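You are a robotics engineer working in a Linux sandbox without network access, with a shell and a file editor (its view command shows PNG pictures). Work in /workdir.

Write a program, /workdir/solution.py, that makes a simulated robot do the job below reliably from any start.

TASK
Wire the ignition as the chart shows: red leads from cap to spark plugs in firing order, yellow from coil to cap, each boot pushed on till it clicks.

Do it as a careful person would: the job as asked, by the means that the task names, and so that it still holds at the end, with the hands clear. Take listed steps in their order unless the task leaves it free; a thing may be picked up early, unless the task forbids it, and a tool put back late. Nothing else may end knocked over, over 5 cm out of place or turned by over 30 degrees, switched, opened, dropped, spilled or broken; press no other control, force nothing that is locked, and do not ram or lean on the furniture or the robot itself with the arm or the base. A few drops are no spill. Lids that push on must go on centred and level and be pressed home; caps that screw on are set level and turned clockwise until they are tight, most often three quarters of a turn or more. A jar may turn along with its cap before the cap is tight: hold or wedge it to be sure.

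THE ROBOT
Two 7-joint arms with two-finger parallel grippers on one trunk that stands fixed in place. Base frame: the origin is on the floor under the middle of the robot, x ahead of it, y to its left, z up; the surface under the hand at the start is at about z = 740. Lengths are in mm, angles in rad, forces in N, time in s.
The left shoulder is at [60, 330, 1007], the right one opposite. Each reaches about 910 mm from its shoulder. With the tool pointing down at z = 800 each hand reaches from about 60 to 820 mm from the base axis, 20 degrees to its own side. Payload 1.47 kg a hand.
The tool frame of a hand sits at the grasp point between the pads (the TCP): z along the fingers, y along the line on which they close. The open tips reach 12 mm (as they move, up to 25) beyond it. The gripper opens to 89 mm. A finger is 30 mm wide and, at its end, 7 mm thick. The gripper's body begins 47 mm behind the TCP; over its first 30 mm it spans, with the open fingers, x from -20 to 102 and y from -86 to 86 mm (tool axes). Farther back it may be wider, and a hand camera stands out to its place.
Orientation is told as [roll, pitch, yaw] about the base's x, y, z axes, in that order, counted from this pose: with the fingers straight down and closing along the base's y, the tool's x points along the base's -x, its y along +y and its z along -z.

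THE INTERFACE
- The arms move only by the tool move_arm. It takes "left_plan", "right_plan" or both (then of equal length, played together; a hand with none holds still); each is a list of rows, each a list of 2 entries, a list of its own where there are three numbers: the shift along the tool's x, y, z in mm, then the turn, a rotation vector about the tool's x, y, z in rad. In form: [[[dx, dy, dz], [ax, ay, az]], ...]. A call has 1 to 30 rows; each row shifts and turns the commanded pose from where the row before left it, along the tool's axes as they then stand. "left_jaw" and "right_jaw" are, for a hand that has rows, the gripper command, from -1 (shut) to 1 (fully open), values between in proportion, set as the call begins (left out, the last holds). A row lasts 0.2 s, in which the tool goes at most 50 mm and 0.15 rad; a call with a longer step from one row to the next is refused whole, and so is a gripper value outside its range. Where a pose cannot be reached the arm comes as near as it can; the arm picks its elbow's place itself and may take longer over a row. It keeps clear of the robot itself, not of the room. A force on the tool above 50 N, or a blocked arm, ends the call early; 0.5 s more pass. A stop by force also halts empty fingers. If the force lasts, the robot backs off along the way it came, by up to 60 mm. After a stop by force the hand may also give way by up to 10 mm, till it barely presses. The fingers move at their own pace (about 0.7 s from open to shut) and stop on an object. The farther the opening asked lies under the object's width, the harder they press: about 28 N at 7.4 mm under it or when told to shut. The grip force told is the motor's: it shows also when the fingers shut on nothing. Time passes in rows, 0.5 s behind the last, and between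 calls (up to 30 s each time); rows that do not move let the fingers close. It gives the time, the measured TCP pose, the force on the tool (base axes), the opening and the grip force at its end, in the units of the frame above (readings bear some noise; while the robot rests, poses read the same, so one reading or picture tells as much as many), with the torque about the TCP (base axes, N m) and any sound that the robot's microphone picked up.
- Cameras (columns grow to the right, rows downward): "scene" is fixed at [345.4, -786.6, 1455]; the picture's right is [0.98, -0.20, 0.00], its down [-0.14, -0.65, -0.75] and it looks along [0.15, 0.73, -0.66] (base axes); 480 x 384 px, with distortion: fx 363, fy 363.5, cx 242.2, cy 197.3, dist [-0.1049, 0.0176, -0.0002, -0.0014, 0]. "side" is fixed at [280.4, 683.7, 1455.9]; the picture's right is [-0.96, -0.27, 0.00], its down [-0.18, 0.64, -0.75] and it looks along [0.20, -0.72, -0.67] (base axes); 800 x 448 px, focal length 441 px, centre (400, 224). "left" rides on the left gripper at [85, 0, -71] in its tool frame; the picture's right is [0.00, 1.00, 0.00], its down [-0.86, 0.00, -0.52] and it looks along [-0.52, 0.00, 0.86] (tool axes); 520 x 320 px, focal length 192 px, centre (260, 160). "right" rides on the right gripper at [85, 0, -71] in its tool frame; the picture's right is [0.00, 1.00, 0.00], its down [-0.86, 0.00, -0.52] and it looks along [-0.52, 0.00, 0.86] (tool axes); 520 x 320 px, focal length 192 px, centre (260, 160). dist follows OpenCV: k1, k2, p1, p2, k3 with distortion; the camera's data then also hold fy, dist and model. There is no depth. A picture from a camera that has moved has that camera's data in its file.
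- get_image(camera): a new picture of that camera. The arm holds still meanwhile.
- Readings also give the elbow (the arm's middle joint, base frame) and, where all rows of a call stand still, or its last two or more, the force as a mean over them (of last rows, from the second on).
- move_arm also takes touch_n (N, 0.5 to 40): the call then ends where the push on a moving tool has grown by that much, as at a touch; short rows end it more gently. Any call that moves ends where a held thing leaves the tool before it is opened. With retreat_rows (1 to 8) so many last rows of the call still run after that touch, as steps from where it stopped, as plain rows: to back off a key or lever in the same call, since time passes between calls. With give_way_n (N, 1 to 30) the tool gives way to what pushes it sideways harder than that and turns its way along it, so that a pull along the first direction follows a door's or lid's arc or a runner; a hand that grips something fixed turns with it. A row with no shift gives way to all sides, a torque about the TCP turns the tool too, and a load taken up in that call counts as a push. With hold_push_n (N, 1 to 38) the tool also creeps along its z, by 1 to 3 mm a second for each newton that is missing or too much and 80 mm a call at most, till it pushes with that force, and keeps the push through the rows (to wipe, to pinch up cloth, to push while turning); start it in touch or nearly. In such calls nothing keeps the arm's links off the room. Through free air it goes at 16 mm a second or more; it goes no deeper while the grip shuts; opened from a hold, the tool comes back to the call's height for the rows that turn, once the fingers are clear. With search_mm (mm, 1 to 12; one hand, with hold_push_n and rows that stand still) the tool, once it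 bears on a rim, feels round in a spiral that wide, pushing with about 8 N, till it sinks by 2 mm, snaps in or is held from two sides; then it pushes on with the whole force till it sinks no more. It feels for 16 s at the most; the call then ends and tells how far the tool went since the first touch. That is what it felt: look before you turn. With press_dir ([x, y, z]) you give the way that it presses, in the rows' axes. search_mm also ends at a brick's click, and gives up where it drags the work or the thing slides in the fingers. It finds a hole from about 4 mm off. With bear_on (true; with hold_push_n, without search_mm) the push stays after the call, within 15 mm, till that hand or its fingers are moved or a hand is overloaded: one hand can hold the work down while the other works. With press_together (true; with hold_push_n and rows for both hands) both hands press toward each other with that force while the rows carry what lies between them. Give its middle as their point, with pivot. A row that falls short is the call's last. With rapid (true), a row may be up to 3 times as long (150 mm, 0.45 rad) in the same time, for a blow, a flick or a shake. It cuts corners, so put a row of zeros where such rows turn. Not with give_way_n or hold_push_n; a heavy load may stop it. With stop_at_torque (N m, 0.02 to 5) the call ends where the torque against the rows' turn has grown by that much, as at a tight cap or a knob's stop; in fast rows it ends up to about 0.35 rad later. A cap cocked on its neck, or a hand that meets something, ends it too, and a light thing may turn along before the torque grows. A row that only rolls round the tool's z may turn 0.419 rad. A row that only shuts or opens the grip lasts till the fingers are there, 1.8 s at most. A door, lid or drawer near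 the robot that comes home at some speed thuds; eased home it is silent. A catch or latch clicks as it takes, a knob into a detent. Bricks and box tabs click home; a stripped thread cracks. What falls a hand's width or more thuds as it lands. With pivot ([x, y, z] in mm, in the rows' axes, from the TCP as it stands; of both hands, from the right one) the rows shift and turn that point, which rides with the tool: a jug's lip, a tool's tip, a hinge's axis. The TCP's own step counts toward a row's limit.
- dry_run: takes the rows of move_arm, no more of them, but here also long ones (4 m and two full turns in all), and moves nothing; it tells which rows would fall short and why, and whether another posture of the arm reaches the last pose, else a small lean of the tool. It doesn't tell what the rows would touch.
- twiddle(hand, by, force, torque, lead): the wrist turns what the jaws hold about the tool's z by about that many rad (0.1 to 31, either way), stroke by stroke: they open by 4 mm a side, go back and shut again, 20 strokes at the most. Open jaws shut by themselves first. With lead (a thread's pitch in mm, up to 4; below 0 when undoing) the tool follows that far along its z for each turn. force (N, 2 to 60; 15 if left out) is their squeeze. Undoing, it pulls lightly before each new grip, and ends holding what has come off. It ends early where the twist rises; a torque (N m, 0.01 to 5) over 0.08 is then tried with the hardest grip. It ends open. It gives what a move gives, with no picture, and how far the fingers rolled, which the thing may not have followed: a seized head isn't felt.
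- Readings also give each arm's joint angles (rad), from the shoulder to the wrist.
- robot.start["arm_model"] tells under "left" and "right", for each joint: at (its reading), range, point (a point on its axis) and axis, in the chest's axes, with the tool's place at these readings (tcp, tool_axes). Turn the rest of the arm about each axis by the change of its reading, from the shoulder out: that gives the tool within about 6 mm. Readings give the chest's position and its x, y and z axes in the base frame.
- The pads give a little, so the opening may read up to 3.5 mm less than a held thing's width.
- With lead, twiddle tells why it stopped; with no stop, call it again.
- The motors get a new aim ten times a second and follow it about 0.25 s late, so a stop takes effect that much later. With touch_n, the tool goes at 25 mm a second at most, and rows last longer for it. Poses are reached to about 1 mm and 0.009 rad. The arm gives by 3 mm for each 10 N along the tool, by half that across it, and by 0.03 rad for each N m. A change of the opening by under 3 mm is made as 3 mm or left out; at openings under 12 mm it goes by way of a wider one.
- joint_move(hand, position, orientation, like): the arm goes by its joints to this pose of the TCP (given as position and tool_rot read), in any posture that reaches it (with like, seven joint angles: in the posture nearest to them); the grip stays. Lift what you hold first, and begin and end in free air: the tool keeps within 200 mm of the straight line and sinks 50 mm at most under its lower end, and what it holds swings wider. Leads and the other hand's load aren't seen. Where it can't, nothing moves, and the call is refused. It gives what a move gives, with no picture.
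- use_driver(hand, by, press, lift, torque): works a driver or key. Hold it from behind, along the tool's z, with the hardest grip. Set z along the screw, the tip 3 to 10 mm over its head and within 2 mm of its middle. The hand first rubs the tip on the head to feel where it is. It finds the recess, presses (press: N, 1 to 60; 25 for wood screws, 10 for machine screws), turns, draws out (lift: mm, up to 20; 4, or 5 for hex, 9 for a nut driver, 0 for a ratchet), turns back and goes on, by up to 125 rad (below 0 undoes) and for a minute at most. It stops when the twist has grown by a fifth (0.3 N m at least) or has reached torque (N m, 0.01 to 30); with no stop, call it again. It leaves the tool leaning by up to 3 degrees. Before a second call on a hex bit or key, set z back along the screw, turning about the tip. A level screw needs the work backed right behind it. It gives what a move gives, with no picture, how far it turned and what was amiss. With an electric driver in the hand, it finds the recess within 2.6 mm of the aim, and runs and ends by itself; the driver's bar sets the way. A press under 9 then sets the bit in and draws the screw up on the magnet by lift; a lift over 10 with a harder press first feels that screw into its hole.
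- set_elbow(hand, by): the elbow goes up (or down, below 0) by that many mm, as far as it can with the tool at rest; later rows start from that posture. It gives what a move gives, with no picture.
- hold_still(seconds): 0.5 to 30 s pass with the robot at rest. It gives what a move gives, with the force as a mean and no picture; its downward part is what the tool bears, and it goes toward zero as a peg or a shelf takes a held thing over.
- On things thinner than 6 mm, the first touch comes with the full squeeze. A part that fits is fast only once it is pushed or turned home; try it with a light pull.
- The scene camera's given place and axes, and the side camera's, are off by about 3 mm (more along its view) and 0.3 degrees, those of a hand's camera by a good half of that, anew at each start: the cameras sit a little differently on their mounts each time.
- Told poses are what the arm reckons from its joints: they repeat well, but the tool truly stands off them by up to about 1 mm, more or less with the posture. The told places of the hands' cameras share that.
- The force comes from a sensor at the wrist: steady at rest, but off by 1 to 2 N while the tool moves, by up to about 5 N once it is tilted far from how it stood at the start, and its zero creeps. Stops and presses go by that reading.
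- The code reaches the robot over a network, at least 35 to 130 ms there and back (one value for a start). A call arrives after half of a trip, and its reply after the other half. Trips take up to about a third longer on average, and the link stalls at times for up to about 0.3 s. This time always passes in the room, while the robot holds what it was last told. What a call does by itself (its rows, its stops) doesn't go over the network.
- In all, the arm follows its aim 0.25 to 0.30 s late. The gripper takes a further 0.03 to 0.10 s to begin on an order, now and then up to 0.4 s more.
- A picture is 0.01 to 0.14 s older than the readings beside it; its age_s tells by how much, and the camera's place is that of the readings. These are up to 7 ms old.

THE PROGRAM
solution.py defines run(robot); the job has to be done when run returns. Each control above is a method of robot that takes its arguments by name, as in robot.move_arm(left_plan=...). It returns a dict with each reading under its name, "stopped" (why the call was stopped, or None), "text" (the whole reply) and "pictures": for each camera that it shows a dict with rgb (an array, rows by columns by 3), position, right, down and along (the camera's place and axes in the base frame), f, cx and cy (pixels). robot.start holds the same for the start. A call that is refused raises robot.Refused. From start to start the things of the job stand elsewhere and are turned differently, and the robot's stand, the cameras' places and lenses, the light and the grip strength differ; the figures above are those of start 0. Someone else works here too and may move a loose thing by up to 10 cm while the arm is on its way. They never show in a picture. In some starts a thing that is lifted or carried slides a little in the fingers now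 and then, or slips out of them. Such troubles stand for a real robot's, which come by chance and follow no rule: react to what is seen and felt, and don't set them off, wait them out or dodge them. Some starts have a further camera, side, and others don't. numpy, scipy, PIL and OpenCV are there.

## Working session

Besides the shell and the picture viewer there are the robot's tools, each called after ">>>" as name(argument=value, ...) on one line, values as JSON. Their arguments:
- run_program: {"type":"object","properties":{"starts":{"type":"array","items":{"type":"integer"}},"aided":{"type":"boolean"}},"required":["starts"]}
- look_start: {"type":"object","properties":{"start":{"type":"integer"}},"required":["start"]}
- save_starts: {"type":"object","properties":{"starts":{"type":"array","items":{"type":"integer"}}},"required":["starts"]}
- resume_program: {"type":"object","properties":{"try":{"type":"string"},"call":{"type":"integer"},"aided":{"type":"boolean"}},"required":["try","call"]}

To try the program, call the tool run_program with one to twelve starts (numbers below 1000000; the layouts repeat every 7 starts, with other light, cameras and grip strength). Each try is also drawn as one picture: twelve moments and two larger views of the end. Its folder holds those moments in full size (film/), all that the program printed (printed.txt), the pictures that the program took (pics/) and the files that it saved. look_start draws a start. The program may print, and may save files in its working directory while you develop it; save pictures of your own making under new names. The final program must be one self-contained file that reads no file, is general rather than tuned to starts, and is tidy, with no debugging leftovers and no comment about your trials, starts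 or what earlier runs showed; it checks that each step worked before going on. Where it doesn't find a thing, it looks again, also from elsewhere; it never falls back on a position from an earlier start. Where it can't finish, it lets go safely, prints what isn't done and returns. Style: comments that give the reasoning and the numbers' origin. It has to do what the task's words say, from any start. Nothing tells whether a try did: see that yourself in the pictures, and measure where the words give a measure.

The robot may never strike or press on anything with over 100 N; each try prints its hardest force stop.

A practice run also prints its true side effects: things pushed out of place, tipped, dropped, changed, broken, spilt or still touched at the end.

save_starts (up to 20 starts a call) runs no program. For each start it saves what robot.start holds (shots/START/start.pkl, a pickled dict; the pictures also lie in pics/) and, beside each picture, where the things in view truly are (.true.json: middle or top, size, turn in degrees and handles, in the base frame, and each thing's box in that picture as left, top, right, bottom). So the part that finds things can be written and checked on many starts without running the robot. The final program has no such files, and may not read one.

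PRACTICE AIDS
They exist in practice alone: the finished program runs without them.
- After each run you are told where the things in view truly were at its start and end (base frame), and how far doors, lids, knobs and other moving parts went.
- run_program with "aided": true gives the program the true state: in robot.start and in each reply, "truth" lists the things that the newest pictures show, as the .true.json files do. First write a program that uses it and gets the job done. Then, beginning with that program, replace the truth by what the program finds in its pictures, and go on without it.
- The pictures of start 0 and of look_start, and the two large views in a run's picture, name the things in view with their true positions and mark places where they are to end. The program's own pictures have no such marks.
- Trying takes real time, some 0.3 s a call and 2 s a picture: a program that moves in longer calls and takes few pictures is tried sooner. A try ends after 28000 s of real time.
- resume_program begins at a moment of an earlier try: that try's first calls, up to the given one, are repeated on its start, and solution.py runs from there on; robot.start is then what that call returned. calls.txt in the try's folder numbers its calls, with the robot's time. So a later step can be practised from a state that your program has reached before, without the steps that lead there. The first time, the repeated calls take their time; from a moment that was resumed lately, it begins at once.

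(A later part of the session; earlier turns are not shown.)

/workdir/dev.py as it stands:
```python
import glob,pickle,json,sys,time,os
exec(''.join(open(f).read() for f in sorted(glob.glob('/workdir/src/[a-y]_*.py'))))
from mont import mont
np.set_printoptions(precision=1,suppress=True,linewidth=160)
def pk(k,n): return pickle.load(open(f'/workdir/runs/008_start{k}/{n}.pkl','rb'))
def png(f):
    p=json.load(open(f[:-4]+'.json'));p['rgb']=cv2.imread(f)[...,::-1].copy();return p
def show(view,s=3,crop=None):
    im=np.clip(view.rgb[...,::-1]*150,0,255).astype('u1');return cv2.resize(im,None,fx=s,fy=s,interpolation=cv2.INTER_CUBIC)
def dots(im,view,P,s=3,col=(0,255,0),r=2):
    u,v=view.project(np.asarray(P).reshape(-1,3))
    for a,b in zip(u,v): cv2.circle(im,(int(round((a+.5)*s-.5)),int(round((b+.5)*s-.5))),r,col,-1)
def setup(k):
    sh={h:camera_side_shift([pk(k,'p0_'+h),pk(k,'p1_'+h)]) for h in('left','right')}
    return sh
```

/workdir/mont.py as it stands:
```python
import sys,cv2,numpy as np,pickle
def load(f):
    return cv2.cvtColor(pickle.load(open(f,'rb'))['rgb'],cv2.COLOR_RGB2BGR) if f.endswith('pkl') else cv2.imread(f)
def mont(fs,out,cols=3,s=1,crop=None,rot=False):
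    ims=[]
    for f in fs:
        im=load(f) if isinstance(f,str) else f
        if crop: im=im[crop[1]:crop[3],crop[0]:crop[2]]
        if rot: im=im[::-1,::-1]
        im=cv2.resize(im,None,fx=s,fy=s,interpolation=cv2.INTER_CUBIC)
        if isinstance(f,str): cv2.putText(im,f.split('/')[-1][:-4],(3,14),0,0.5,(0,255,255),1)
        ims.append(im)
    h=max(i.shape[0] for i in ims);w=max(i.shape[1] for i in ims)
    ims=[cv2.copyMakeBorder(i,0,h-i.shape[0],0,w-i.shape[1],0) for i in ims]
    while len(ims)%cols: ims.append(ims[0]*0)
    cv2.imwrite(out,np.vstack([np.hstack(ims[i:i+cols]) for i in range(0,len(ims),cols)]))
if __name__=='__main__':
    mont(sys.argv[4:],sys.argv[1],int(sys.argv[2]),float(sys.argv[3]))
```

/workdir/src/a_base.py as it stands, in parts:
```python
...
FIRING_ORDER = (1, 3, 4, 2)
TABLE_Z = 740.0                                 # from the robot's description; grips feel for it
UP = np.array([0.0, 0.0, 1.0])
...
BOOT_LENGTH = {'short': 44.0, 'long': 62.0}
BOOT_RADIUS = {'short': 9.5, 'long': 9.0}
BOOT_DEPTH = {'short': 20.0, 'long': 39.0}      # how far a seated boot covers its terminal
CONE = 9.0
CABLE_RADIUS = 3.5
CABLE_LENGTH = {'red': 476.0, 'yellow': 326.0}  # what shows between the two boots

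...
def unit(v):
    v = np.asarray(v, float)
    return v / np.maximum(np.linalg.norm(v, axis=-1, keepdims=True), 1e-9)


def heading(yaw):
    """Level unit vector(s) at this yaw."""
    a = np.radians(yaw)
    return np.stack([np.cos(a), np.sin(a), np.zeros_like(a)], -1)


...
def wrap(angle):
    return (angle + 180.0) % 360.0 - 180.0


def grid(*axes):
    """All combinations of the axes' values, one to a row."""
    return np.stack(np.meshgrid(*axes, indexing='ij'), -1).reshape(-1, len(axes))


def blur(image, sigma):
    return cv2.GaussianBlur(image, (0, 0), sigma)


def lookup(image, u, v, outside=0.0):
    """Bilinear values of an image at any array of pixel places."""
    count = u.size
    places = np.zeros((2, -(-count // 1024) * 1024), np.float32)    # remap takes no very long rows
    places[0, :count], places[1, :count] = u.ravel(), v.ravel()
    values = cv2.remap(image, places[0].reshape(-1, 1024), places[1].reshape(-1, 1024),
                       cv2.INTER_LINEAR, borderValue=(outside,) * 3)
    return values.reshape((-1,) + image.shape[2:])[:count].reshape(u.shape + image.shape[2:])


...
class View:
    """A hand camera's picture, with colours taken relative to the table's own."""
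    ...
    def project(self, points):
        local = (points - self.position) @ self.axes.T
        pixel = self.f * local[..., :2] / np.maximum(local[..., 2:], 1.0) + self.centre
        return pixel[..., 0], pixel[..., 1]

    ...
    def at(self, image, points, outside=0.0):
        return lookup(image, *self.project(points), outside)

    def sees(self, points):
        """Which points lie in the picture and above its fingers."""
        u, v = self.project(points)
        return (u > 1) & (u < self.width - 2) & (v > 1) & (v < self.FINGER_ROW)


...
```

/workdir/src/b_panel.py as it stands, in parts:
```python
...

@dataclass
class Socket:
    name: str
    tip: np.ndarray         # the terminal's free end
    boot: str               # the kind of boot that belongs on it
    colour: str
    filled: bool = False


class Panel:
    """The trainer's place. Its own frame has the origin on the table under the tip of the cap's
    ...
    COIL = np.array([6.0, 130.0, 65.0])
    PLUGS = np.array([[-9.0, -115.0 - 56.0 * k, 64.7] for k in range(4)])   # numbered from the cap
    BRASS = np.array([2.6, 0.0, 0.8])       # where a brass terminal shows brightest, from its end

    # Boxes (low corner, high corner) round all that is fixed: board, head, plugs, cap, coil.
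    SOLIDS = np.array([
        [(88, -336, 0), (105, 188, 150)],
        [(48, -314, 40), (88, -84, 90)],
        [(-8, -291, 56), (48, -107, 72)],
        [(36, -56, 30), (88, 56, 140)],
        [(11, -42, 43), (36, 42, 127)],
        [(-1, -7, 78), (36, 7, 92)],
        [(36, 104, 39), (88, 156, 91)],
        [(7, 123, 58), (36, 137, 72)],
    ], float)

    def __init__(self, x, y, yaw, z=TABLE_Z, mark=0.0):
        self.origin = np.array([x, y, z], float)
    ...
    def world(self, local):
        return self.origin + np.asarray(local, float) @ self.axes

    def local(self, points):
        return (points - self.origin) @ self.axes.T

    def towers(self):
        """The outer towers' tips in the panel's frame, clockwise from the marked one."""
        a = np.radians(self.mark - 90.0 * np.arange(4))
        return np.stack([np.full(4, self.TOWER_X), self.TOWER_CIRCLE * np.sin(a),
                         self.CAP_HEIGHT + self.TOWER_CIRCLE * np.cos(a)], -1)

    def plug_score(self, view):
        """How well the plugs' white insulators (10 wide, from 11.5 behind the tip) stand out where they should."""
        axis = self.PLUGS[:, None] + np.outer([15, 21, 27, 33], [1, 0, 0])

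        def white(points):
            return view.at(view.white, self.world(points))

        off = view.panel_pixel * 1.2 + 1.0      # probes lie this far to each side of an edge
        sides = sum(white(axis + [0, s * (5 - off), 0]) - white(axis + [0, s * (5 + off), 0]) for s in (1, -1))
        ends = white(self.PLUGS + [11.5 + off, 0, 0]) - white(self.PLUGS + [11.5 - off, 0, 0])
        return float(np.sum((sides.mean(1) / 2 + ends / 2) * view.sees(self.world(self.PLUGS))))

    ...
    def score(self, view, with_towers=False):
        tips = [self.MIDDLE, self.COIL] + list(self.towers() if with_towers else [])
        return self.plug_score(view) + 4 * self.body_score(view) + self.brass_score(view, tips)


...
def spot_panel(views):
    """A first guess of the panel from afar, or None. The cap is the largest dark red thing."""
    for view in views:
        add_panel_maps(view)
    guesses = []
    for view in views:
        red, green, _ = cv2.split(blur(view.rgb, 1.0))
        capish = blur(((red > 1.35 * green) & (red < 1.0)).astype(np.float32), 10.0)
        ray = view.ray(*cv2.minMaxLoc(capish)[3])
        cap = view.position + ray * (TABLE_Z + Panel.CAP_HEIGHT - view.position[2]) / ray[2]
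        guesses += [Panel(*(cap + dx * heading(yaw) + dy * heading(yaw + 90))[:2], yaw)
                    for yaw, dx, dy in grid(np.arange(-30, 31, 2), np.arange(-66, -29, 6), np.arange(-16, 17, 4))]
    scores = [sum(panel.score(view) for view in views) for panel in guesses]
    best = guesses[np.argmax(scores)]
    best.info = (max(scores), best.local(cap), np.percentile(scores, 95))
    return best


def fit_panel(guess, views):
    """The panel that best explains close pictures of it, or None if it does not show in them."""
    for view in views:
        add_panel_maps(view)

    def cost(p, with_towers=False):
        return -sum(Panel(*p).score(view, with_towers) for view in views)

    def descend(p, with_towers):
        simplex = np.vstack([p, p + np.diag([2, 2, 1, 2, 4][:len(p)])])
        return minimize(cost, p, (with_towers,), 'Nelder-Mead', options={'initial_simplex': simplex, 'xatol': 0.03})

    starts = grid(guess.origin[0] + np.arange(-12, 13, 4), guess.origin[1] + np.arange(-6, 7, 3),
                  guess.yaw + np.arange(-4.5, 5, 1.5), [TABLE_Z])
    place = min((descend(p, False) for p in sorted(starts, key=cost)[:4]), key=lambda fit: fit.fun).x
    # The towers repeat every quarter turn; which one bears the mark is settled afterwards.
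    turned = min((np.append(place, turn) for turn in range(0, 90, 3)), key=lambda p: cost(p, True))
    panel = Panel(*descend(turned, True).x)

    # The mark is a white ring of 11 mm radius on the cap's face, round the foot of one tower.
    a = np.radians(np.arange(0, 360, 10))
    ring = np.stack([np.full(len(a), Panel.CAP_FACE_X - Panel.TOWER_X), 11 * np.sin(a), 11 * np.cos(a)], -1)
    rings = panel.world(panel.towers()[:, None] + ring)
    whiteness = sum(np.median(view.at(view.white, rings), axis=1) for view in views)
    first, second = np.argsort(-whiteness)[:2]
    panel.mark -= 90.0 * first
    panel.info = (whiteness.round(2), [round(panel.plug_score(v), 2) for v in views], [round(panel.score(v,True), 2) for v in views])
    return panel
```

```bash
cd /workdir; python3 - <<'E'
s=open('src/b_panel.py').read()
s=s.replace("np.arange(-66, -29, 6), np.arange(-16, 17, 4))]","np.arange(-60, -35, 6), np.arange(-24, 25, 4))]")
s=s.replace("""    best = guesses[np.argmax(scores)]
    best.info = (max(scores), best.local(cap), np.percentile(scores, 95))
    return best
""","""    # Each plug and brass tip in its place adds about a half to a view's score.
    return guesses[np.argmax(scores)] if max(scores) > 2.0 * len(views) else None
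""")
a=s.index("    first, second =")
s=s[:a]+"""    panel.mark -= 90.0 * np.argmax(whiteness)
    clear_mark = whiteness.max() > 1.4 * np.sort(whiteness)[-2]
    return panel if clear_mark and -cost(descent, True) > 4.0 * len(views) else None

"""
s=s.replace("    panel = Panel(*descend(turned, True).x)","    descent = descend(turned, True).x\n    panel = Panel(*descent)")
s=s.replace("""    def plug_score(""",'''    def sockets(self):
        """The ten sockets in the order of work. The hand comes from above, so the cap is filled from
        the bottom up; each red lead is finished before the next, and the yellow one last of all."""
        pairs = [[Socket(f'cap tower for plug {number}', self.world(tower), 'short', 'red'),
                  Socket(f'plug {number}', self.world(self.PLUGS[number - 1]), 'long', 'red')]
                 for number, tower in zip(FIRING_ORDER, self.towers())]
        middle = Socket("cap's middle tower", self.world(self.MIDDLE), 'short', 'yellow')
        coil = Socket('coil', self.world(self.COIL), 'short', 'yellow')
        for first, second in pairs + [[middle, coil]]:
            first.mate, second.mate = second, first
        return sum(sorted(pairs + [[middle]], key=lambda group: group[0].tip[2]), []) + [coil]

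    def solids(self, sockets):
        """The fixed boxes and those of the seated boots, in the panel's frame."""
        boxes = list(self.SOLIDS)
        for socket in sockets:
            if socket.filled:
                mouth, r = self.local(socket.tip) + [BOOT_DEPTH[socket.boot], 0, 0], BOOT_RADIUS[socket.boot]
                boxes.append([mouth - [BOOT_LENGTH[socket.boot], r, r], mouth + [0, r, r]])
        return np.array(boxes)

    def plug_score(''')
s=s.replace("@dataclass\nclass Socket","@dataclass(eq=False)\nclass Socket").replace("    filled: bool = False\n","    filled: bool = False\n    mate: 'Socket' = None   # where the lead's other end belongs\n")
open('src/b_panel.py','w').write(s)
s=open('src/a_base.py').read()
s=s.replace('''        u, v = self.project(points)
        return (u > 1) & (u < self.width - 2) & (v > 1) & (v < self.FINGER_ROW)
''','''        return self.shows(*self.project(points))

    def shows(self, u, v):
        # The half-shut fingers fill a wedge that is 96 pixels wide at their tips.
        beside = (np.abs(u - self.centre[0]) > 48 + v - self.FINGER_ROW) & (v < 270)
        return (u > 1) & (u < self.width - 2) & (v > 1) & ((v < self.FINGER_ROW) | beside)
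''').replace("and above its fingers","and not behind its fingers")
s=s.replace("borderValue=(outside,) * 3","borderValue=(outside,) * 4")
open('src/a_base.py','w').write(s)
E
cat > src/c_leads.py <<'E'

# ---------------------------------------------------------------------------------- the leads

@dataclass(eq=False)
class Boot:
    kind: str
    middle: np.ndarray      # of its axis
    yaw: float              # the way its mouth points
    fit: float              # how well its outline shows, about 0.5 when it lies in the open
    cable: dict             # how much of each colour comes out of its cone, 0 to 1

    @property
    def mouth(self):
        return self.middle + heading(self.yaw) * BOOT_LENGTH[self.kind] / 2

    @property
    def rear(self):
        return 2 * self.middle - self.mouth


@dataclass(eq=False)
class Lead:
    colour: str
    boots: list             # two, or one where the other is hidden or seated
    path: np.ndarray        # points along the cable, from the first boot on
    cost: float


def find_table(views):
    """The table's front, right and left edge: where its colour ends, going out from the middle."""
    xs, ys = np.arange(200, 540, 2.0), np.arange(-800, 800, 2.0)
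    points = grid(xs, ys, [TABLE_Z]).reshape(len(xs), len(ys), 3)
    plain = np.zeros(points.shape[:2], bool)
    for view in views:
        red, green, blue = np.moveaxis(view.at(view.rgb, points), -1, 0)
        plain |= view.sees(points) & (green > 0.6) & (abs(red - green) < 0.15 * green) & (abs(blue - green) < 0.15 * green)

    def reach(share, start, way):
        while 0 <= start + 8 * way < len(share) and share[start + way:start + 8 * way:way].max() > 0.3:
            start += way
        return start

    front = reach(plain[:, abs(ys) < 500].mean(1), len(xs) - 1, -1)
    across = plain[front:].mean(0)
    return xs[front], ys[reach(across, len(ys) // 2, -1)], ys[reach(across, len(ys) // 2, 1)]


class Scene:
    """What one or two pictures show of the table, with the panel and its seated boots masked out."""

    STEP = 8.0              # of a cable's trace

    def __init__(self, views, panel, sockets, table):
        self.views, self.table = views, table
        self.far = panel.world([Panel.SOLIDS[0, 0, 0], 0, 0])[0] + 120.0
        corners = np.array(list(itertools.product((0, 1), repeat=3)))
        for view in views:
            red, green, blue = cv2.split(blur(view.rgb, 0.5))
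            rows, columns = np.indices(red.shape)
            seen = view.shows(columns, rows).astype(np.float32)
            for low, high in panel.solids(sockets):
                points = panel.world(low + corners * (high - low))
                if np.all((points - view.position) @ view.axes[2] > 10):
                    outline = cv2.convexHull(np.stack(view.project(points), -1).astype(np.float32))
                    cv2.fillConvexPoly(seen, np.round(outline).astype(np.int32), 0.0)
            # Colour ratios hold in shadow too. They are 0.5 on a cable; blur thins them to 0.3.
            reddish = (red - green - 0.35 * np.maximum(green - blue, 0)) / (red + green + 0.1)
            yellowish = (green - blue) / (green + blue + 0.1)
            view.maps = cv2.merge([np.clip(reddish / 0.3, 0, 1), np.clip(yellowish / 0.3, 0, 1),
                                   np.minimum(red, 0.9), seen])

    def on_table(self, points):
        front, right, left = self.table
        return (points[..., 0] > front - 2) & (points[..., 1] > right) & (points[..., 1] < left)

    def sample(self, points):
        """How red, yellow and dark the points are (0 to 1), and whether any picture shows them."""
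        values = np.array([view.at(view.maps, points) for view in self.views])
        weights = (values[..., 3] > 0.99) * self.on_table(points)
        seen = weights.any(0)
        mean = (values * weights[..., None]).sum(0) / np.maximum(weights.sum(0), 1)[..., None]
        # Rubber has 0.3 of the table's brightness, the deepest shadow under the panel 0.55.
        dark = np.clip((0.68 - mean[..., 2]) / 0.3, 0, 1) * seen
        return {'red': mean[..., 0], 'yellow': mean[..., 1], 'dark': dark, 'seen': seen}

    def outline_fit(self, kind, middles, yaws):
        """For many poses of a boot: the mean step in brightness across its outline."""
        half, r = BOOT_LENGTH[kind] / 2, BOOT_RADIUS[kind]
        flank = np.linspace(CONE + 1 - half, half - 3, 6)
        # Along, across, share of the round end's bulge in a slanted view, normal (2), weight.
        marks = np.array([(s, side * r, 0, 0, side, 0.5 / 12) for s in flank for side in (1, -1)]
                         + [(half, t * r, np.sqrt(1 - t * t), 1, 0, 0.25 / 3) for t in (-0.6, 0, 0.6)]
                         + [(CONE / 2 - half, side * 7, -0.5, -0.5, side * 0.87, 0.06) for side in (1, -1)]
                         + [(-half, 0, -0.4, -1, 0, 0.13)])
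        axis = heading(yaws)[:, None]
        total, count = 0.0, 0.0
        for view in self.views:
            sight = (middles - view.position)[:, None]
            off = 1.3 * np.linalg.norm(sight, axis=-1, keepdims=True) / view.f + 0.5
            slant = np.abs(np.sum(axis * unit(sight), -1, keepdims=True))
            across = unit(np.cross(sight, axis))
            along = marks[:, :1] + marks[:, 2:3] * r * slant / np.sqrt(1.01 - slant ** 2)
            edge = middles[:, None] + along * axis + marks[:, 1:2] * across
            normal = marks[:, 3:4] * axis + marks[:, 4:5] * across
            inner, outer = view.at(view.maps, edge - off * normal), view.at(view.maps, edge + off * normal)
            step = outer[..., 2] - inner[..., 2] - np.maximum(inner[..., 2] - 0.55, 0)
            # Near things count for more; a hidden part of the outline counts as a faint one.
            weight = (np.minimum(inner[..., 3], outer[..., 3]) > 0.99) / off[..., 0] ** 2
            total, count = total + weight * step, count + weight
        return ((total + 1e-4 * 0.15) / (count + 1e-4)) @ marks[:, 5]

    def fit_boot(self, kind, middle, yaw, reach=14.0):
        """The boot that fits best near this pose, by searches on ever finer grids."""
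        middle = np.array([middle[0], middle[1], TABLE_Z + BOOT_RADIUS[kind]])
        for along, across, turn in ((reach, 6.0, 12.0), (3.0, 2.0, 4.5), (1.0, 0.7, 1.5)):
            steps = grid(np.linspace(-along, along, 11), np.linspace(-across, across, 5), np.linspace(-turn, turn, 5))
            middles = middle + steps[:, :1] * heading(yaw) + steps[:, 1:2] * heading(yaw + 90)
            fits = self.outline_fit(kind, middles, yaw + steps[:, 2])
            best = np.argmax(fits)
            middle, yaw = middles[best], wrap(yaw + steps[best, 2])
        stub = middle - heading(yaw + np.array([-5.0, 0, 5]))[:, None] * (BOOT_LENGTH[kind] / 2 + np.array([[6], [10], [14]]))
        shown = self.sample(stub - 2 * UP)
        cable = {colour: float(np.where(shown['seen'], shown[colour], 0.3).mean(1).max()) for colour in CABLE_LENGTH}
        return Boot(kind, middle, float(yaw), float(fits[best]), cable)

    def boot_candidates(self):
        """For each dark patch of a boot's size, its fits as either kind and either way round."""
        xs, ys = np.arange(self.table[0] - 10, self.far, 2.0), np.arange(self.table[1], self.table[2], 2.0)
        dark = self.sample(grid(xs, ys, [TABLE_Z + 9.0]))['dark'].reshape(len(xs), len(ys)).astype(np.float32)
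        offsets = grid(np.arange(-26, 27, 2.0), np.arange(-26, 27, 2.0), [0.0]).reshape(27, 27, 3)
        yaws, responses = np.arange(0, 180, 10.0), []
        for yaw in yaws:
            along, across = abs(offsets @ heading(yaw)), abs(offsets @ heading(yaw + 90))
            core, flanks = (along < 18) & (across < 7), (along < 18) & (across > 11) & (across < 17)
            responses.append(cv2.filter2D(dark, -1, (core / core.sum() - 0.6 * flanks / flanks.sum()).astype(np.float32)))
        strength = np.max(responses, axis=0)
        found = []
        while strength.max() > 0.3 and len(found) < 16:
            i, j = np.unravel_index(np.argmax(strength), strength.shape)
            yaw = yaws[np.argmax([response[i, j] for response in responses])]
            fits = [self.fit_boot(kind, (xs[i], ys[j]), yaw + turn) for kind in BOOT_LENGTH for turn in (0, 180)]
            best = max(fits, key=lambda boot: boot.fit)
            cv2.circle(strength, (int(j), int(i)), 4, 0.0, -1)
            ends = [(int((p[1] - ys[0]) / 2), int((p[0] - xs[0]) / 2)) for p in (best.rear, best.mouth)]
            cv2.line(strength, *ends, 0.0, 11)
            fresh = all(np.linalg.norm(best.middle - other[0].middle) > 13 for other in found)
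            if fresh and best.fit > 0.2:
                found.append(sorted(fits, key=lambda boot: -boot.fit))
        return found

    def trace(self, boot, colour):
        """Beam search along the cable. Gives, step by step, the places, yaws, costs and parents."""
        turns = np.array([-24.0, -14, -7, -2.5, 0, 2.5, 7, 14, 24])
        other = 'yellow' if colour == 'red' else 'red'
        start = grid([-2.0, 0, 2], [-10.0, 0, 10])
        place = boot.rear + start[:, :1] * heading(boot.yaw + 90)
        place[:, 2] = TABLE_Z + 5.0
        beams = [(place, boot.yaw + 180 + start[:, 1], np.zeros(len(start)), None)]
        for _ in range(int(CABLE_LENGTH[colour] / self.STEP) + 6):
            place, yaw, cost, _ = beams[-1]
            parent = np.repeat(np.arange(len(yaw)), len(turns))
            turn = np.tile(turns, len(yaw))
            yaw = yaw[parent] + turn
            place = place[parent] + self.STEP * heading(yaw)
            shown = self.sample(place)
            # Where something may lie over the cable, its absence costs less.
            covered = np.where(shown['seen'], np.maximum(shown[other], shown['dark']), 1.0)
            cost = cost[parent] + (1 - shown[colour]) * (1.5 - 1.15 * covered) + (turn / 22.0) ** 2
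            order = np.argsort(cost)
            cells = np.round(np.column_stack([place[order, :2] / 2.5, yaw[order] / 7.0])).astype(np.int64)
            _, first = np.unique(cells @ [1 << 40, 1 << 20, 1], return_index=True)
            keep = order[np.sort(first)[:300]]
            beams.append((place[keep], yaw[keep], cost[keep], parent[keep]))
        return beams

    @staticmethod
    def path_of(beams, step, index):
        path = []
        for place, _, _, parent in beams[step::-1]:
            path.append(place[index])
            index = None if parent is None else parent[index]
        return np.array(path[::-1])

    def join(self, beams, boot, colour):
        """The cost and path of the best trace that runs into this boot's cone at the cable's length."""
        best = (np.inf, 0, 0)
        for step in range(len(beams) - 14, len(beams)):
            place, yaw, cost, _ = beams[step]
            left = boot.rear - place
            along, across = left @ heading(boot.yaw), left @ heading(boot.yaw + 90)
            length = step * self.STEP + along
            total = (cost + (across / 4) ** 2 + (wrap(yaw - boot.yaw) / 25) ** 2 + (along / 10) ** 2
                     + ((length - CABLE_LENGTH[colour]) / 12) ** 2)
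            best = min(best, (total.min(), step, np.argmin(total)))
        return best[0], self.path_of(beams, *best[1:])

    def find_leads(self, loose, former=()):
        """Pairs the boots into at most loose[colour] whole leads; other boots come with a tail only.

        Crossings are settled by the cable's stiffness and known length, and by the pairs that the
        former survey found."""
        patches = self.boot_candidates()
        ends = []                                           # (patch, boot, colour, doubt, beams)
        for k, fits in enumerate(patches):
            for boot, colour in itertools.product(fits, CABLE_LENGTH):
                doubt = 30 * (fits[0].fit - boot.fit) + 30 * max(0.35 - boot.fit, 0) + 4 * (1 - boot.cable[colour])
                if boot.cable[colour] > 0.25 and doubt < 8 and (colour == 'red' or boot.kind == 'short'):
                    ends.append((k, boot, colour, doubt, self.trace(boot, colour)))

        pairs = []
        for (k, a, colour, doubt_a, beams), (n, b, colour_b, doubt_b, _) in itertools.permutations(ends, 2):
            if k != n and colour == colour_b and (colour == 'yellow' or a.kind != b.kind):
                cost, path = self.join(beams, b, colour)
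                known = any(len(lead.boots) == 2 and all(min(np.linalg.norm(boot.middle - old.middle) for old in lead.boots) < 20
                                                         for boot in (a, b)) for lead in former)
                cost += doubt_a + doubt_b - 8 * known
                if cost < 35:
                    pairs.append(({k, n}, Lead(colour, [a, b], path, cost)))
        pairs = sorted(pairs, key=lambda pair: pair[1].cost)[:40]

        def best_set(first, used, counts):
            best = (0.0, [])
            for i, (pair, lead) in enumerate(pairs[first:], first):
                if counts[lead.colour] > 0 and not pair & used:
                    cost, rest = best_set(i + 1, used | pair, {**counts, lead.colour: counts[lead.colour] - 1})
                    best = min(best, (cost + lead.cost - 35, [i] + rest))
            return best

        chosen = best_set(0, set(), loose)[1]
        leads, used = [pairs[i][1] for i in chosen], set().union(*(pairs[i][0] for i in chosen))
        for k, boot, colour, doubt, beams in sorted(ends, key=lambda end: end[3]):
            step = int(CABLE_LENGTH[colour] / self.STEP)
            if k not in used and doubt < 5 and boot.cable[colour] > 0.5:
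                used.add(k)
                leads.append(Lead(colour, [boot], self.path_of(beams, step, 0), doubt + beams[step][2][0]))
        return leads

E
cat >> dev.py <<'E'
def draw(scene,leads,s=1.0):
    xs,ys=np.arange(680,270,-1/s),np.arange(600,-680,-1/s)
    P=grid(xs,ys,[TABLE_Z+6]).reshape(len(xs),len(ys),3);ims=[];w=[]
    for v in scene.views:
        ims.append(v.at(v.rgb,P));w.append((v.sees(P)*(0.02+(v.at(v.maps,P)[...,3]>.5))/np.linalg.norm(P-v.position,axis=-1)**12)[...,None])
    im=sum(a*b for a,b in zip(ims,w))/(sum(w)+1e-60);im=np.clip(im[...,::-1]*160,0,255).astype('u1').copy()
    im[~scene.sample(P)['seen']]//=2
    px=lambda p:(int((600-p[1])*s),int((680-p[0])*s))
    C=[(255,0,0),(0,255,0),(255,255,0),(255,0,255),(255,255,255),(0,128,255),(0,0,0)]
    for i,l in enumerate(leads):
        c=C[i%7]
        for p in l.path[::2]: cv2.circle(im,px(p),1,c,-1)
        for b in l.boots:
            cv2.line(im,px(b.rear),px(b.mouth),c,1);cv2.circle(im,px(b.mouth),3,c,1)
            cv2.putText(im,b.kind[0].upper()+'%.2f'%b.fit,px(b.middle+[14,25,0]),0,.4,c)
        cv2.putText(im,'%s%.0f'%(l.colour[0],l.cost),px(l.path[len(l.path)//3]+[6,0,0]),0,.45,c)
    return im
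E
cat > t3.py <<'E'
from dev import *
ims=[]
for k in range(12):
    sh=setup(k);P=Panel(559.5,25,0,740,22)
    V=[View(pk(k,'survey_'+h),sh[h]) for h in sh]
    t=time.time();tab=find_table([View(pk(k,'first_'+h),sh[h]) for h in sh]);S=Scene(V,P,P.sockets(),tab);L=S.find_leads({'red':4,'yellow':1});t=time.time()-t
    T=pk(k,'survey_right')['truth']+pk(k,'survey_left')['truth']
    err=[];bad=0
    for l in L:
        for b in l.boots:
            q=min((x for x in T if 'boot' in x['name']),key=lambda x:np.linalg.norm(x['centre']-b.middle));e=b.middle-q['centre'];err.append(e);bad+=q['name'].split()[0]!=b.kind
        if len(l.boots)==2:
            d=min(min(np.linalg.norm(l.boots[0].rear-x['corners'][i])+np.linalg.norm(l.boots[1].rear-x['corners'][1-i]) for i in(0,1)) for x in T if 'lead' in x['name']);bad+=d>25
    print(k,np.array(tab),'n',[len(l.boots) for l in L],'bad',bad,'cost',np.array([l.cost for l in L]),'len',[int(np.linalg.norm(np.diff(np.vstack([l.path,l.boots[-1].rear])[:,:2],axis=0),axis=1).sum()) for l in L],'maxerr',abs(np.array(err)).max(0),'%.1fs'%t)
    ims.append(draw(S,L,.75))
mont(ims[:8],'v/a.png',2)
E
python3 t3.py
```

```text
0 [ 290. -668.  560.] n [2, 2, 2, 2, 2, 1] bad 2 cost [ 4.3  6.8  7.2  7.8  9.7 10.3] len [480, 481, 481, 331, 481, 639] maxerr [ 48.8 248.4   0.5] 3.1s
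1 [ 292. -670.  560.] n [2, 2, 2, 2, 2, 1, 1] bad 1 cost [ 2.9  3.3  5.3  5.6  6.1  8.1 10.7] len [481, 481, 331, 482, 482, 639, 639] maxerr [142.6 200.    0.5] 3.6s
2 [ 290. -670.  560.] n [2, 2, 2, 2, 2, 1, 1, 1] bad 2 cost [ 1.5  1.8  1.8  3.1  5.8  8.2  9.9 16.2] len [483, 482, 483, 484, 332, 639, 639, 639] maxerr [ 79.7 289.6   0.5] 2.4s
3 [ 292. -666.  562.] n [2, 2, 2, 2, 2, 1, 1, 1, 1] bad 3 cost [ 2.4  6.1  6.4  6.5  7.1 15.8  9.8  9.5 16.4] len [480, 480, 481, 481, 331, 639, 639, 639, 639] maxerr [195.4 304.7   0.5] 2.5s
4 [ 290. -664.  560.] n [2, 2, 2, 2, 1, 1] bad 2 cost [ 4.5 11.  12.1 13.   9.4 11.5] len [480, 481, 482, 482, 635, 942] maxerr [1.8 6.2 1. ] 2.8s
5 [ 290. -666.  560.] n [2, 2, 2, 2, 2] bad 0 cost [ 8.1  8.9  9.1 11.3 11.5] len [481, 329, 482, 480, 480] maxerr [3.3 1.8 0.5] 2.5s
6 [ 292. -656.  570.] n [2, 2, 2, 2, 2, 1, 1] bad 2 cost [10.4 10.8 10.9 12.5 18.6 10.3 16.5] len [482, 482, 480, 480, 337, 639, 639] maxerr [ 96.  235.    0.5] 3.1s
7 [ 290. -660.  564.] n [2, 2, 2, 2, 2, 1, 1] bad 2 cost [ 0.9  0.9  1.7  2.4  3.1 15.5 25.4] len [480, 481, 480, 481, 332, 639, 614] maxerr [ 57.  251.6   0.5] 2.5s
8 [ 290. -662.  560.] n [2, 2, 2, 2, 2] bad 1 cost [2.6 3.  3.8 4.1 5.9] len [480, 482, 482, 482, 330] maxerr [2.8 3.2 0.5] 3.4s
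9 [ 288. -662.  558.] n [2, 2, 2, 2, 2, 1, 1, 1, 1, 1] bad 2 cost [ 3.2  7.   7.2 11.5 13.1  9.1 16.3 15.9 17.4 13.4] len [482, 330, 480, 481, 480, 639, 640, 639, 640, 639] maxerr [176.  289.9   0.5] 2.8s
10 [ 290. -670.  560.] n [2, 2, 2, 2, 2, 1, 1] bad 2 cost [ 2.4  3.1  3.3  3.7  6.6 11.5 16.1] len [482, 481, 484, 481, 331, 639, 639] maxerr [195.  302.    0.5] 2.7s
11 [ 292. -664.  562.] n [2, 2, 2, 2, 1, 1, 1] bad 3 cost [ 2.   7.3  9.6  9.7  8.1  8.6 16. ] len [482, 482, 481, 482, 943, 635, 640] maxerr [154.8 229.3   1. ] 3.2s
```

View /workdir/v/a.png

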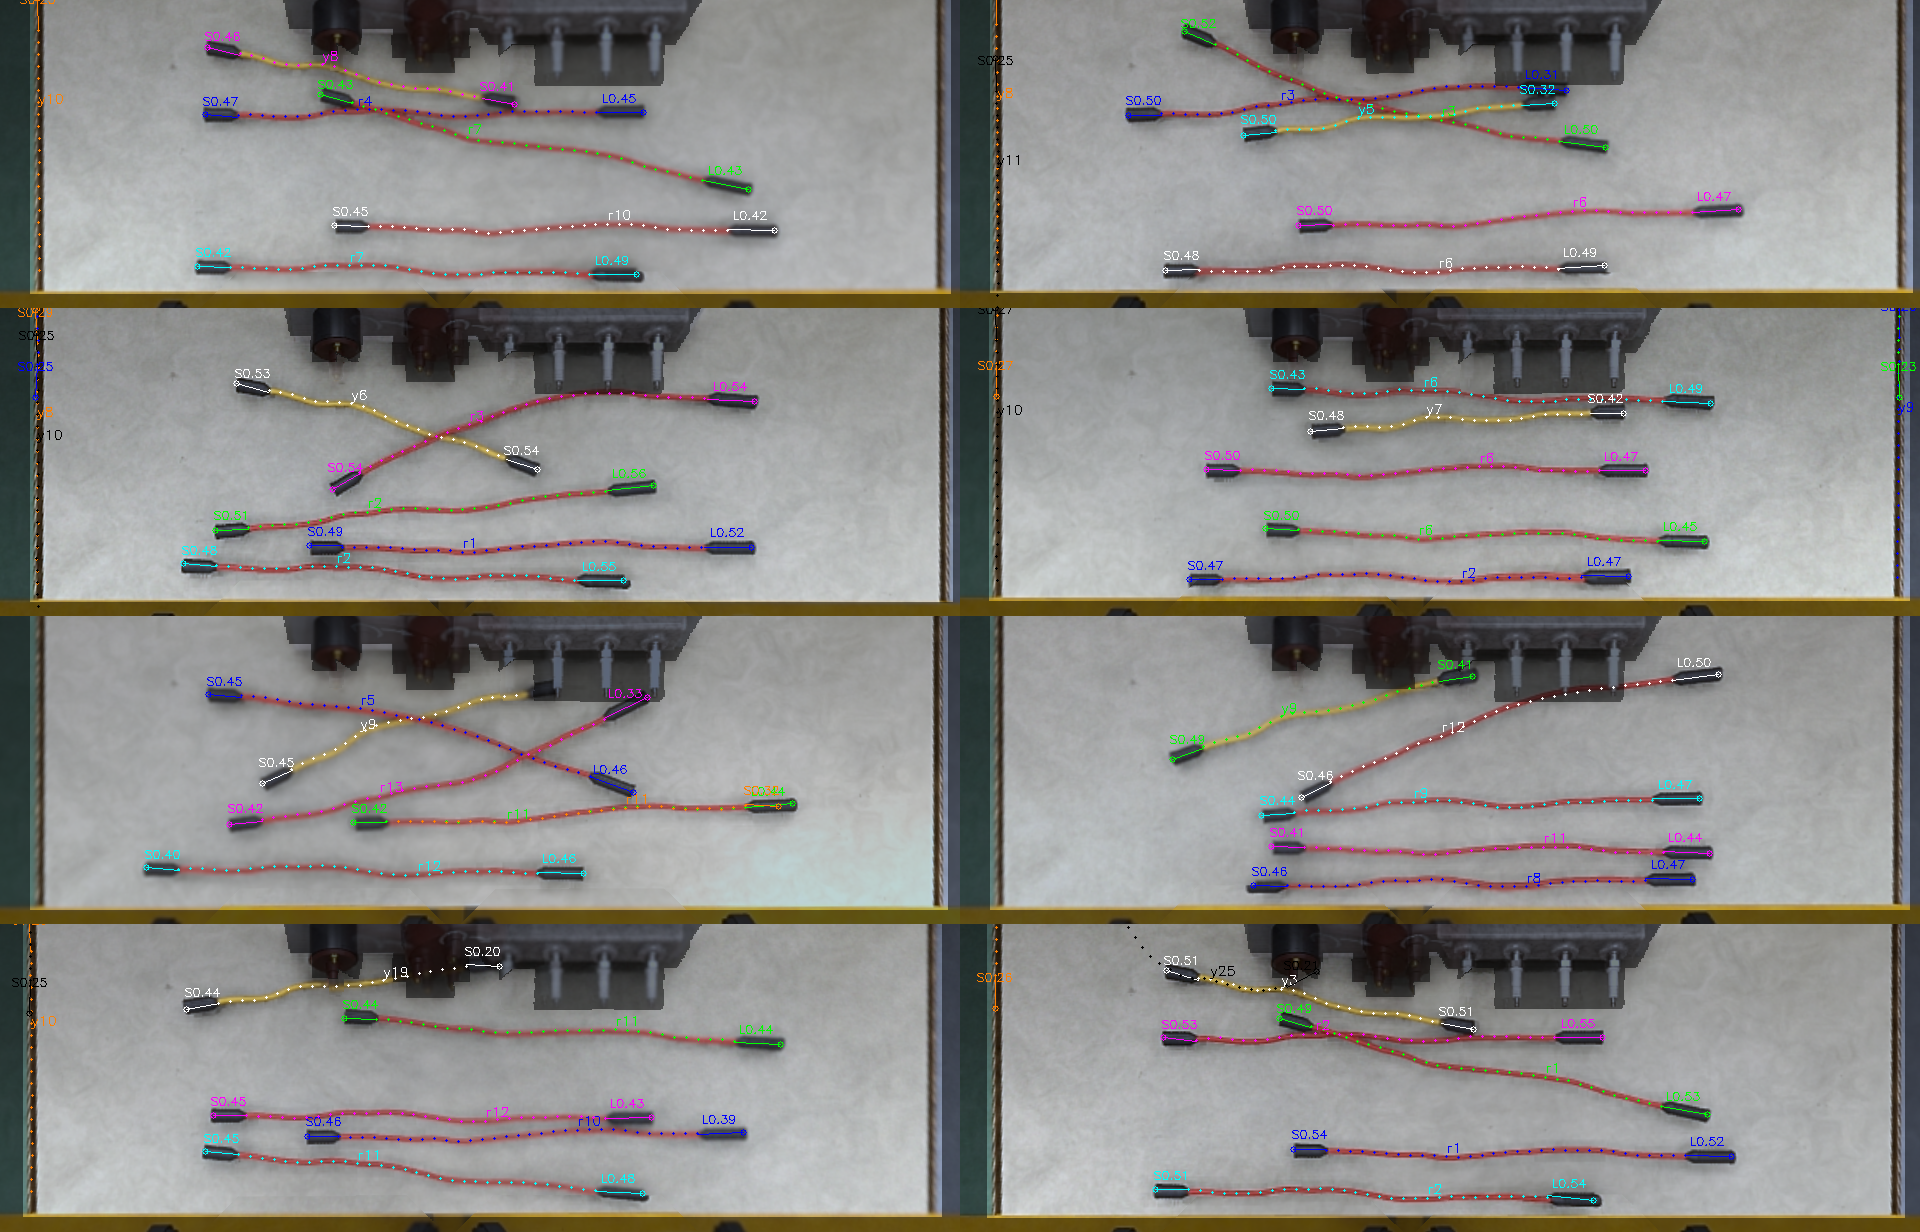

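```bash
cd /workdir; python3 - <<'E'
s=open('src/c_leads.py').read()
s=s.replace("return xs[front], ys[reach(across, len(ys) // 2, -1)], ys[reach(across, len(ys) // 2, 1)]",
"# The sides have a wooden trim, which is kept out.\n    return xs[front], ys[reach(across, len(ys) // 2, -1)] + 24, ys[reach(across, len(ys) // 2, 1)] - 24")
s=s.replace("thins them to 0.3.","thins them to 0.26.").replace("reddish / 0.3,","reddish / 0.26,").replace("yellowish / 0.3,","yellowish / 0.26,")
s=s.replace("""            fresh = all(np.linalg.norm(best.middle - other[0].middle) > 13 for other in found)
            if fresh and best.fit > 0.2:
                found.append(sorted(fits, key=lambda boot: -boot.fit))
        return found
""","""            found.append(sorted(fits, key=lambda boot: -boot.fit))
        distinct = []
        for fits in sorted(found, key=lambda fits: -fits[0].fit):
            if fits[0].fit > 0.2 and not any(other[0].covers(fits[0].middle) for other in distinct):
                distinct.append(fits)
        return distinct
""").replace("len(found) < 16","len(found) < 20")
s=s.replace("""        return 2 * self.middle - self.mouth
""","""        return 2 * self.middle - self.mouth

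    def covers(self, points, margin=2.0):
        offset = points - self.middle
        return ((abs(offset @ heading(self.yaw)) < BOOT_LENGTH[self.kind] / 2 + margin)
                & (abs(offset @ heading(self.yaw + 90)) < BOOT_RADIUS[self.kind] + margin))
""")
s=s.replace("if k not in used and doubt < 5 and boot.cable[colour] > 0.5:","if k not in used and doubt < 4 and boot.cable[colour] > 0.5:")
open('src/c_leads.py','w').write(s)
s=open('src/a_base.py').read()
s=s.replace("{'red': 476.0, 'yellow': 326.0}","{'red': 481.0, 'yellow': 331.0}")
open('src/a_base.py','w').write(s)
s=open('src/b_panel.py').read()
s=s.replace("        [(-8, -291, 56), (48, -107, 72)],\n","        *[[tip - (0, 6, 6), tip + (57, 6, 6)] for tip in PLUGS],\n")
open('src/b_panel.py','w').write(s)
E
sed -i 's/mont(ims\[:8\]/mont(ims[8:]/' t3.py; python3 t3.py
```

```text
0 [ 290. -644.  536.] n [2, 2, 2, 2, 2] bad 2 cost [1.6 2.2 2.7 2.8 3.3] len [482, 481, 481, 330, 482] maxerr [2.1 4.2 0.5] 1.5s
1 [ 292. -646.  536.] n [2, 2, 2, 2, 2] bad 1 cost [1.2 2.2 2.2 2.2 2.5] len [481, 482, 482, 481, 331] maxerr [2.  4.6 0.5] 1.3s
2 [ 290. -646.  536.] n [2, 2, 2, 2, 2] bad 2 cost [0.9 1.1 1.2 1.7 2.3] len [483, 483, 482, 484, 332] maxerr [4.4 6.7 0.5] 1.4s
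3 [ 292. -642.  538.] n [2, 2, 2, 2, 2] bad 1 cost [1.6 2.2 2.9 3.  4. ] len [480, 331, 481, 480, 481] maxerr [2.3 3.2 0.5] 1.5s
4 [ 290. -640.  536.] n [2, 2, 2, 2, 2] bad 1 cost [2.1 5.1 5.8 5.9 6. ] len [480, 481, 330, 482, 481] maxerr [1.8 4.  1. ] 1.6s
5 [ 290. -642.  536.] n [2, 2, 2, 2, 2] bad 0 cost [4.3 4.7 5.2 5.9 6.2] len [482, 330, 481, 481, 480] maxerr [3.3 1.8 0.5] 1.6s
6 [ 292. -632.  546.] n [2, 2, 2, 2, 2] bad 2 cost [ 4.6  5.   5.5  5.6 15. ] len [482, 480, 482, 480, 330] maxerr [2.3 4.8 0.5] 2.6s
7 [ 290. -636.  540.] n [2, 2, 2, 2, 2] bad 2 cost [0.6 0.6 1.1 1.3 1.7] len [481, 480, 481, 330, 481] maxerr [2.5 2.5 0.5] 2.2s
8 [ 290. -638.  536.] n [2, 2, 2, 2, 2] bad 1 cost [1.5 1.5 2.2 2.6 4.4] len [480, 482, 480, 481, 330] maxerr [2.8 3.2 0.5] 2.0s
9 [ 288. -638.  534.] n [2, 2, 2, 2, 2] bad 2 cost [1.9 2.8 3.8 5.7 7.9] len [478, 330, 480, 481, 480] maxerr [2.1 2.  0.5] 1.6s
10 [ 290. -646.  536.] n [2, 2, 2, 2, 2] bad 1 cost [1.1 1.2 1.2 1.6 1.9] len [481, 482, 481, 483, 332] maxerr [1.4 6.4 0.5] 1.5s
11 [ 292. -640.  538.] n [2, 2, 2, 2, 2] bad 1 cost [0.8 2.4 3.7 4.2 5.2] len [481, 484, 481, 481, 332] maxerr [2.8 4.8 1. ] 1.6s
```

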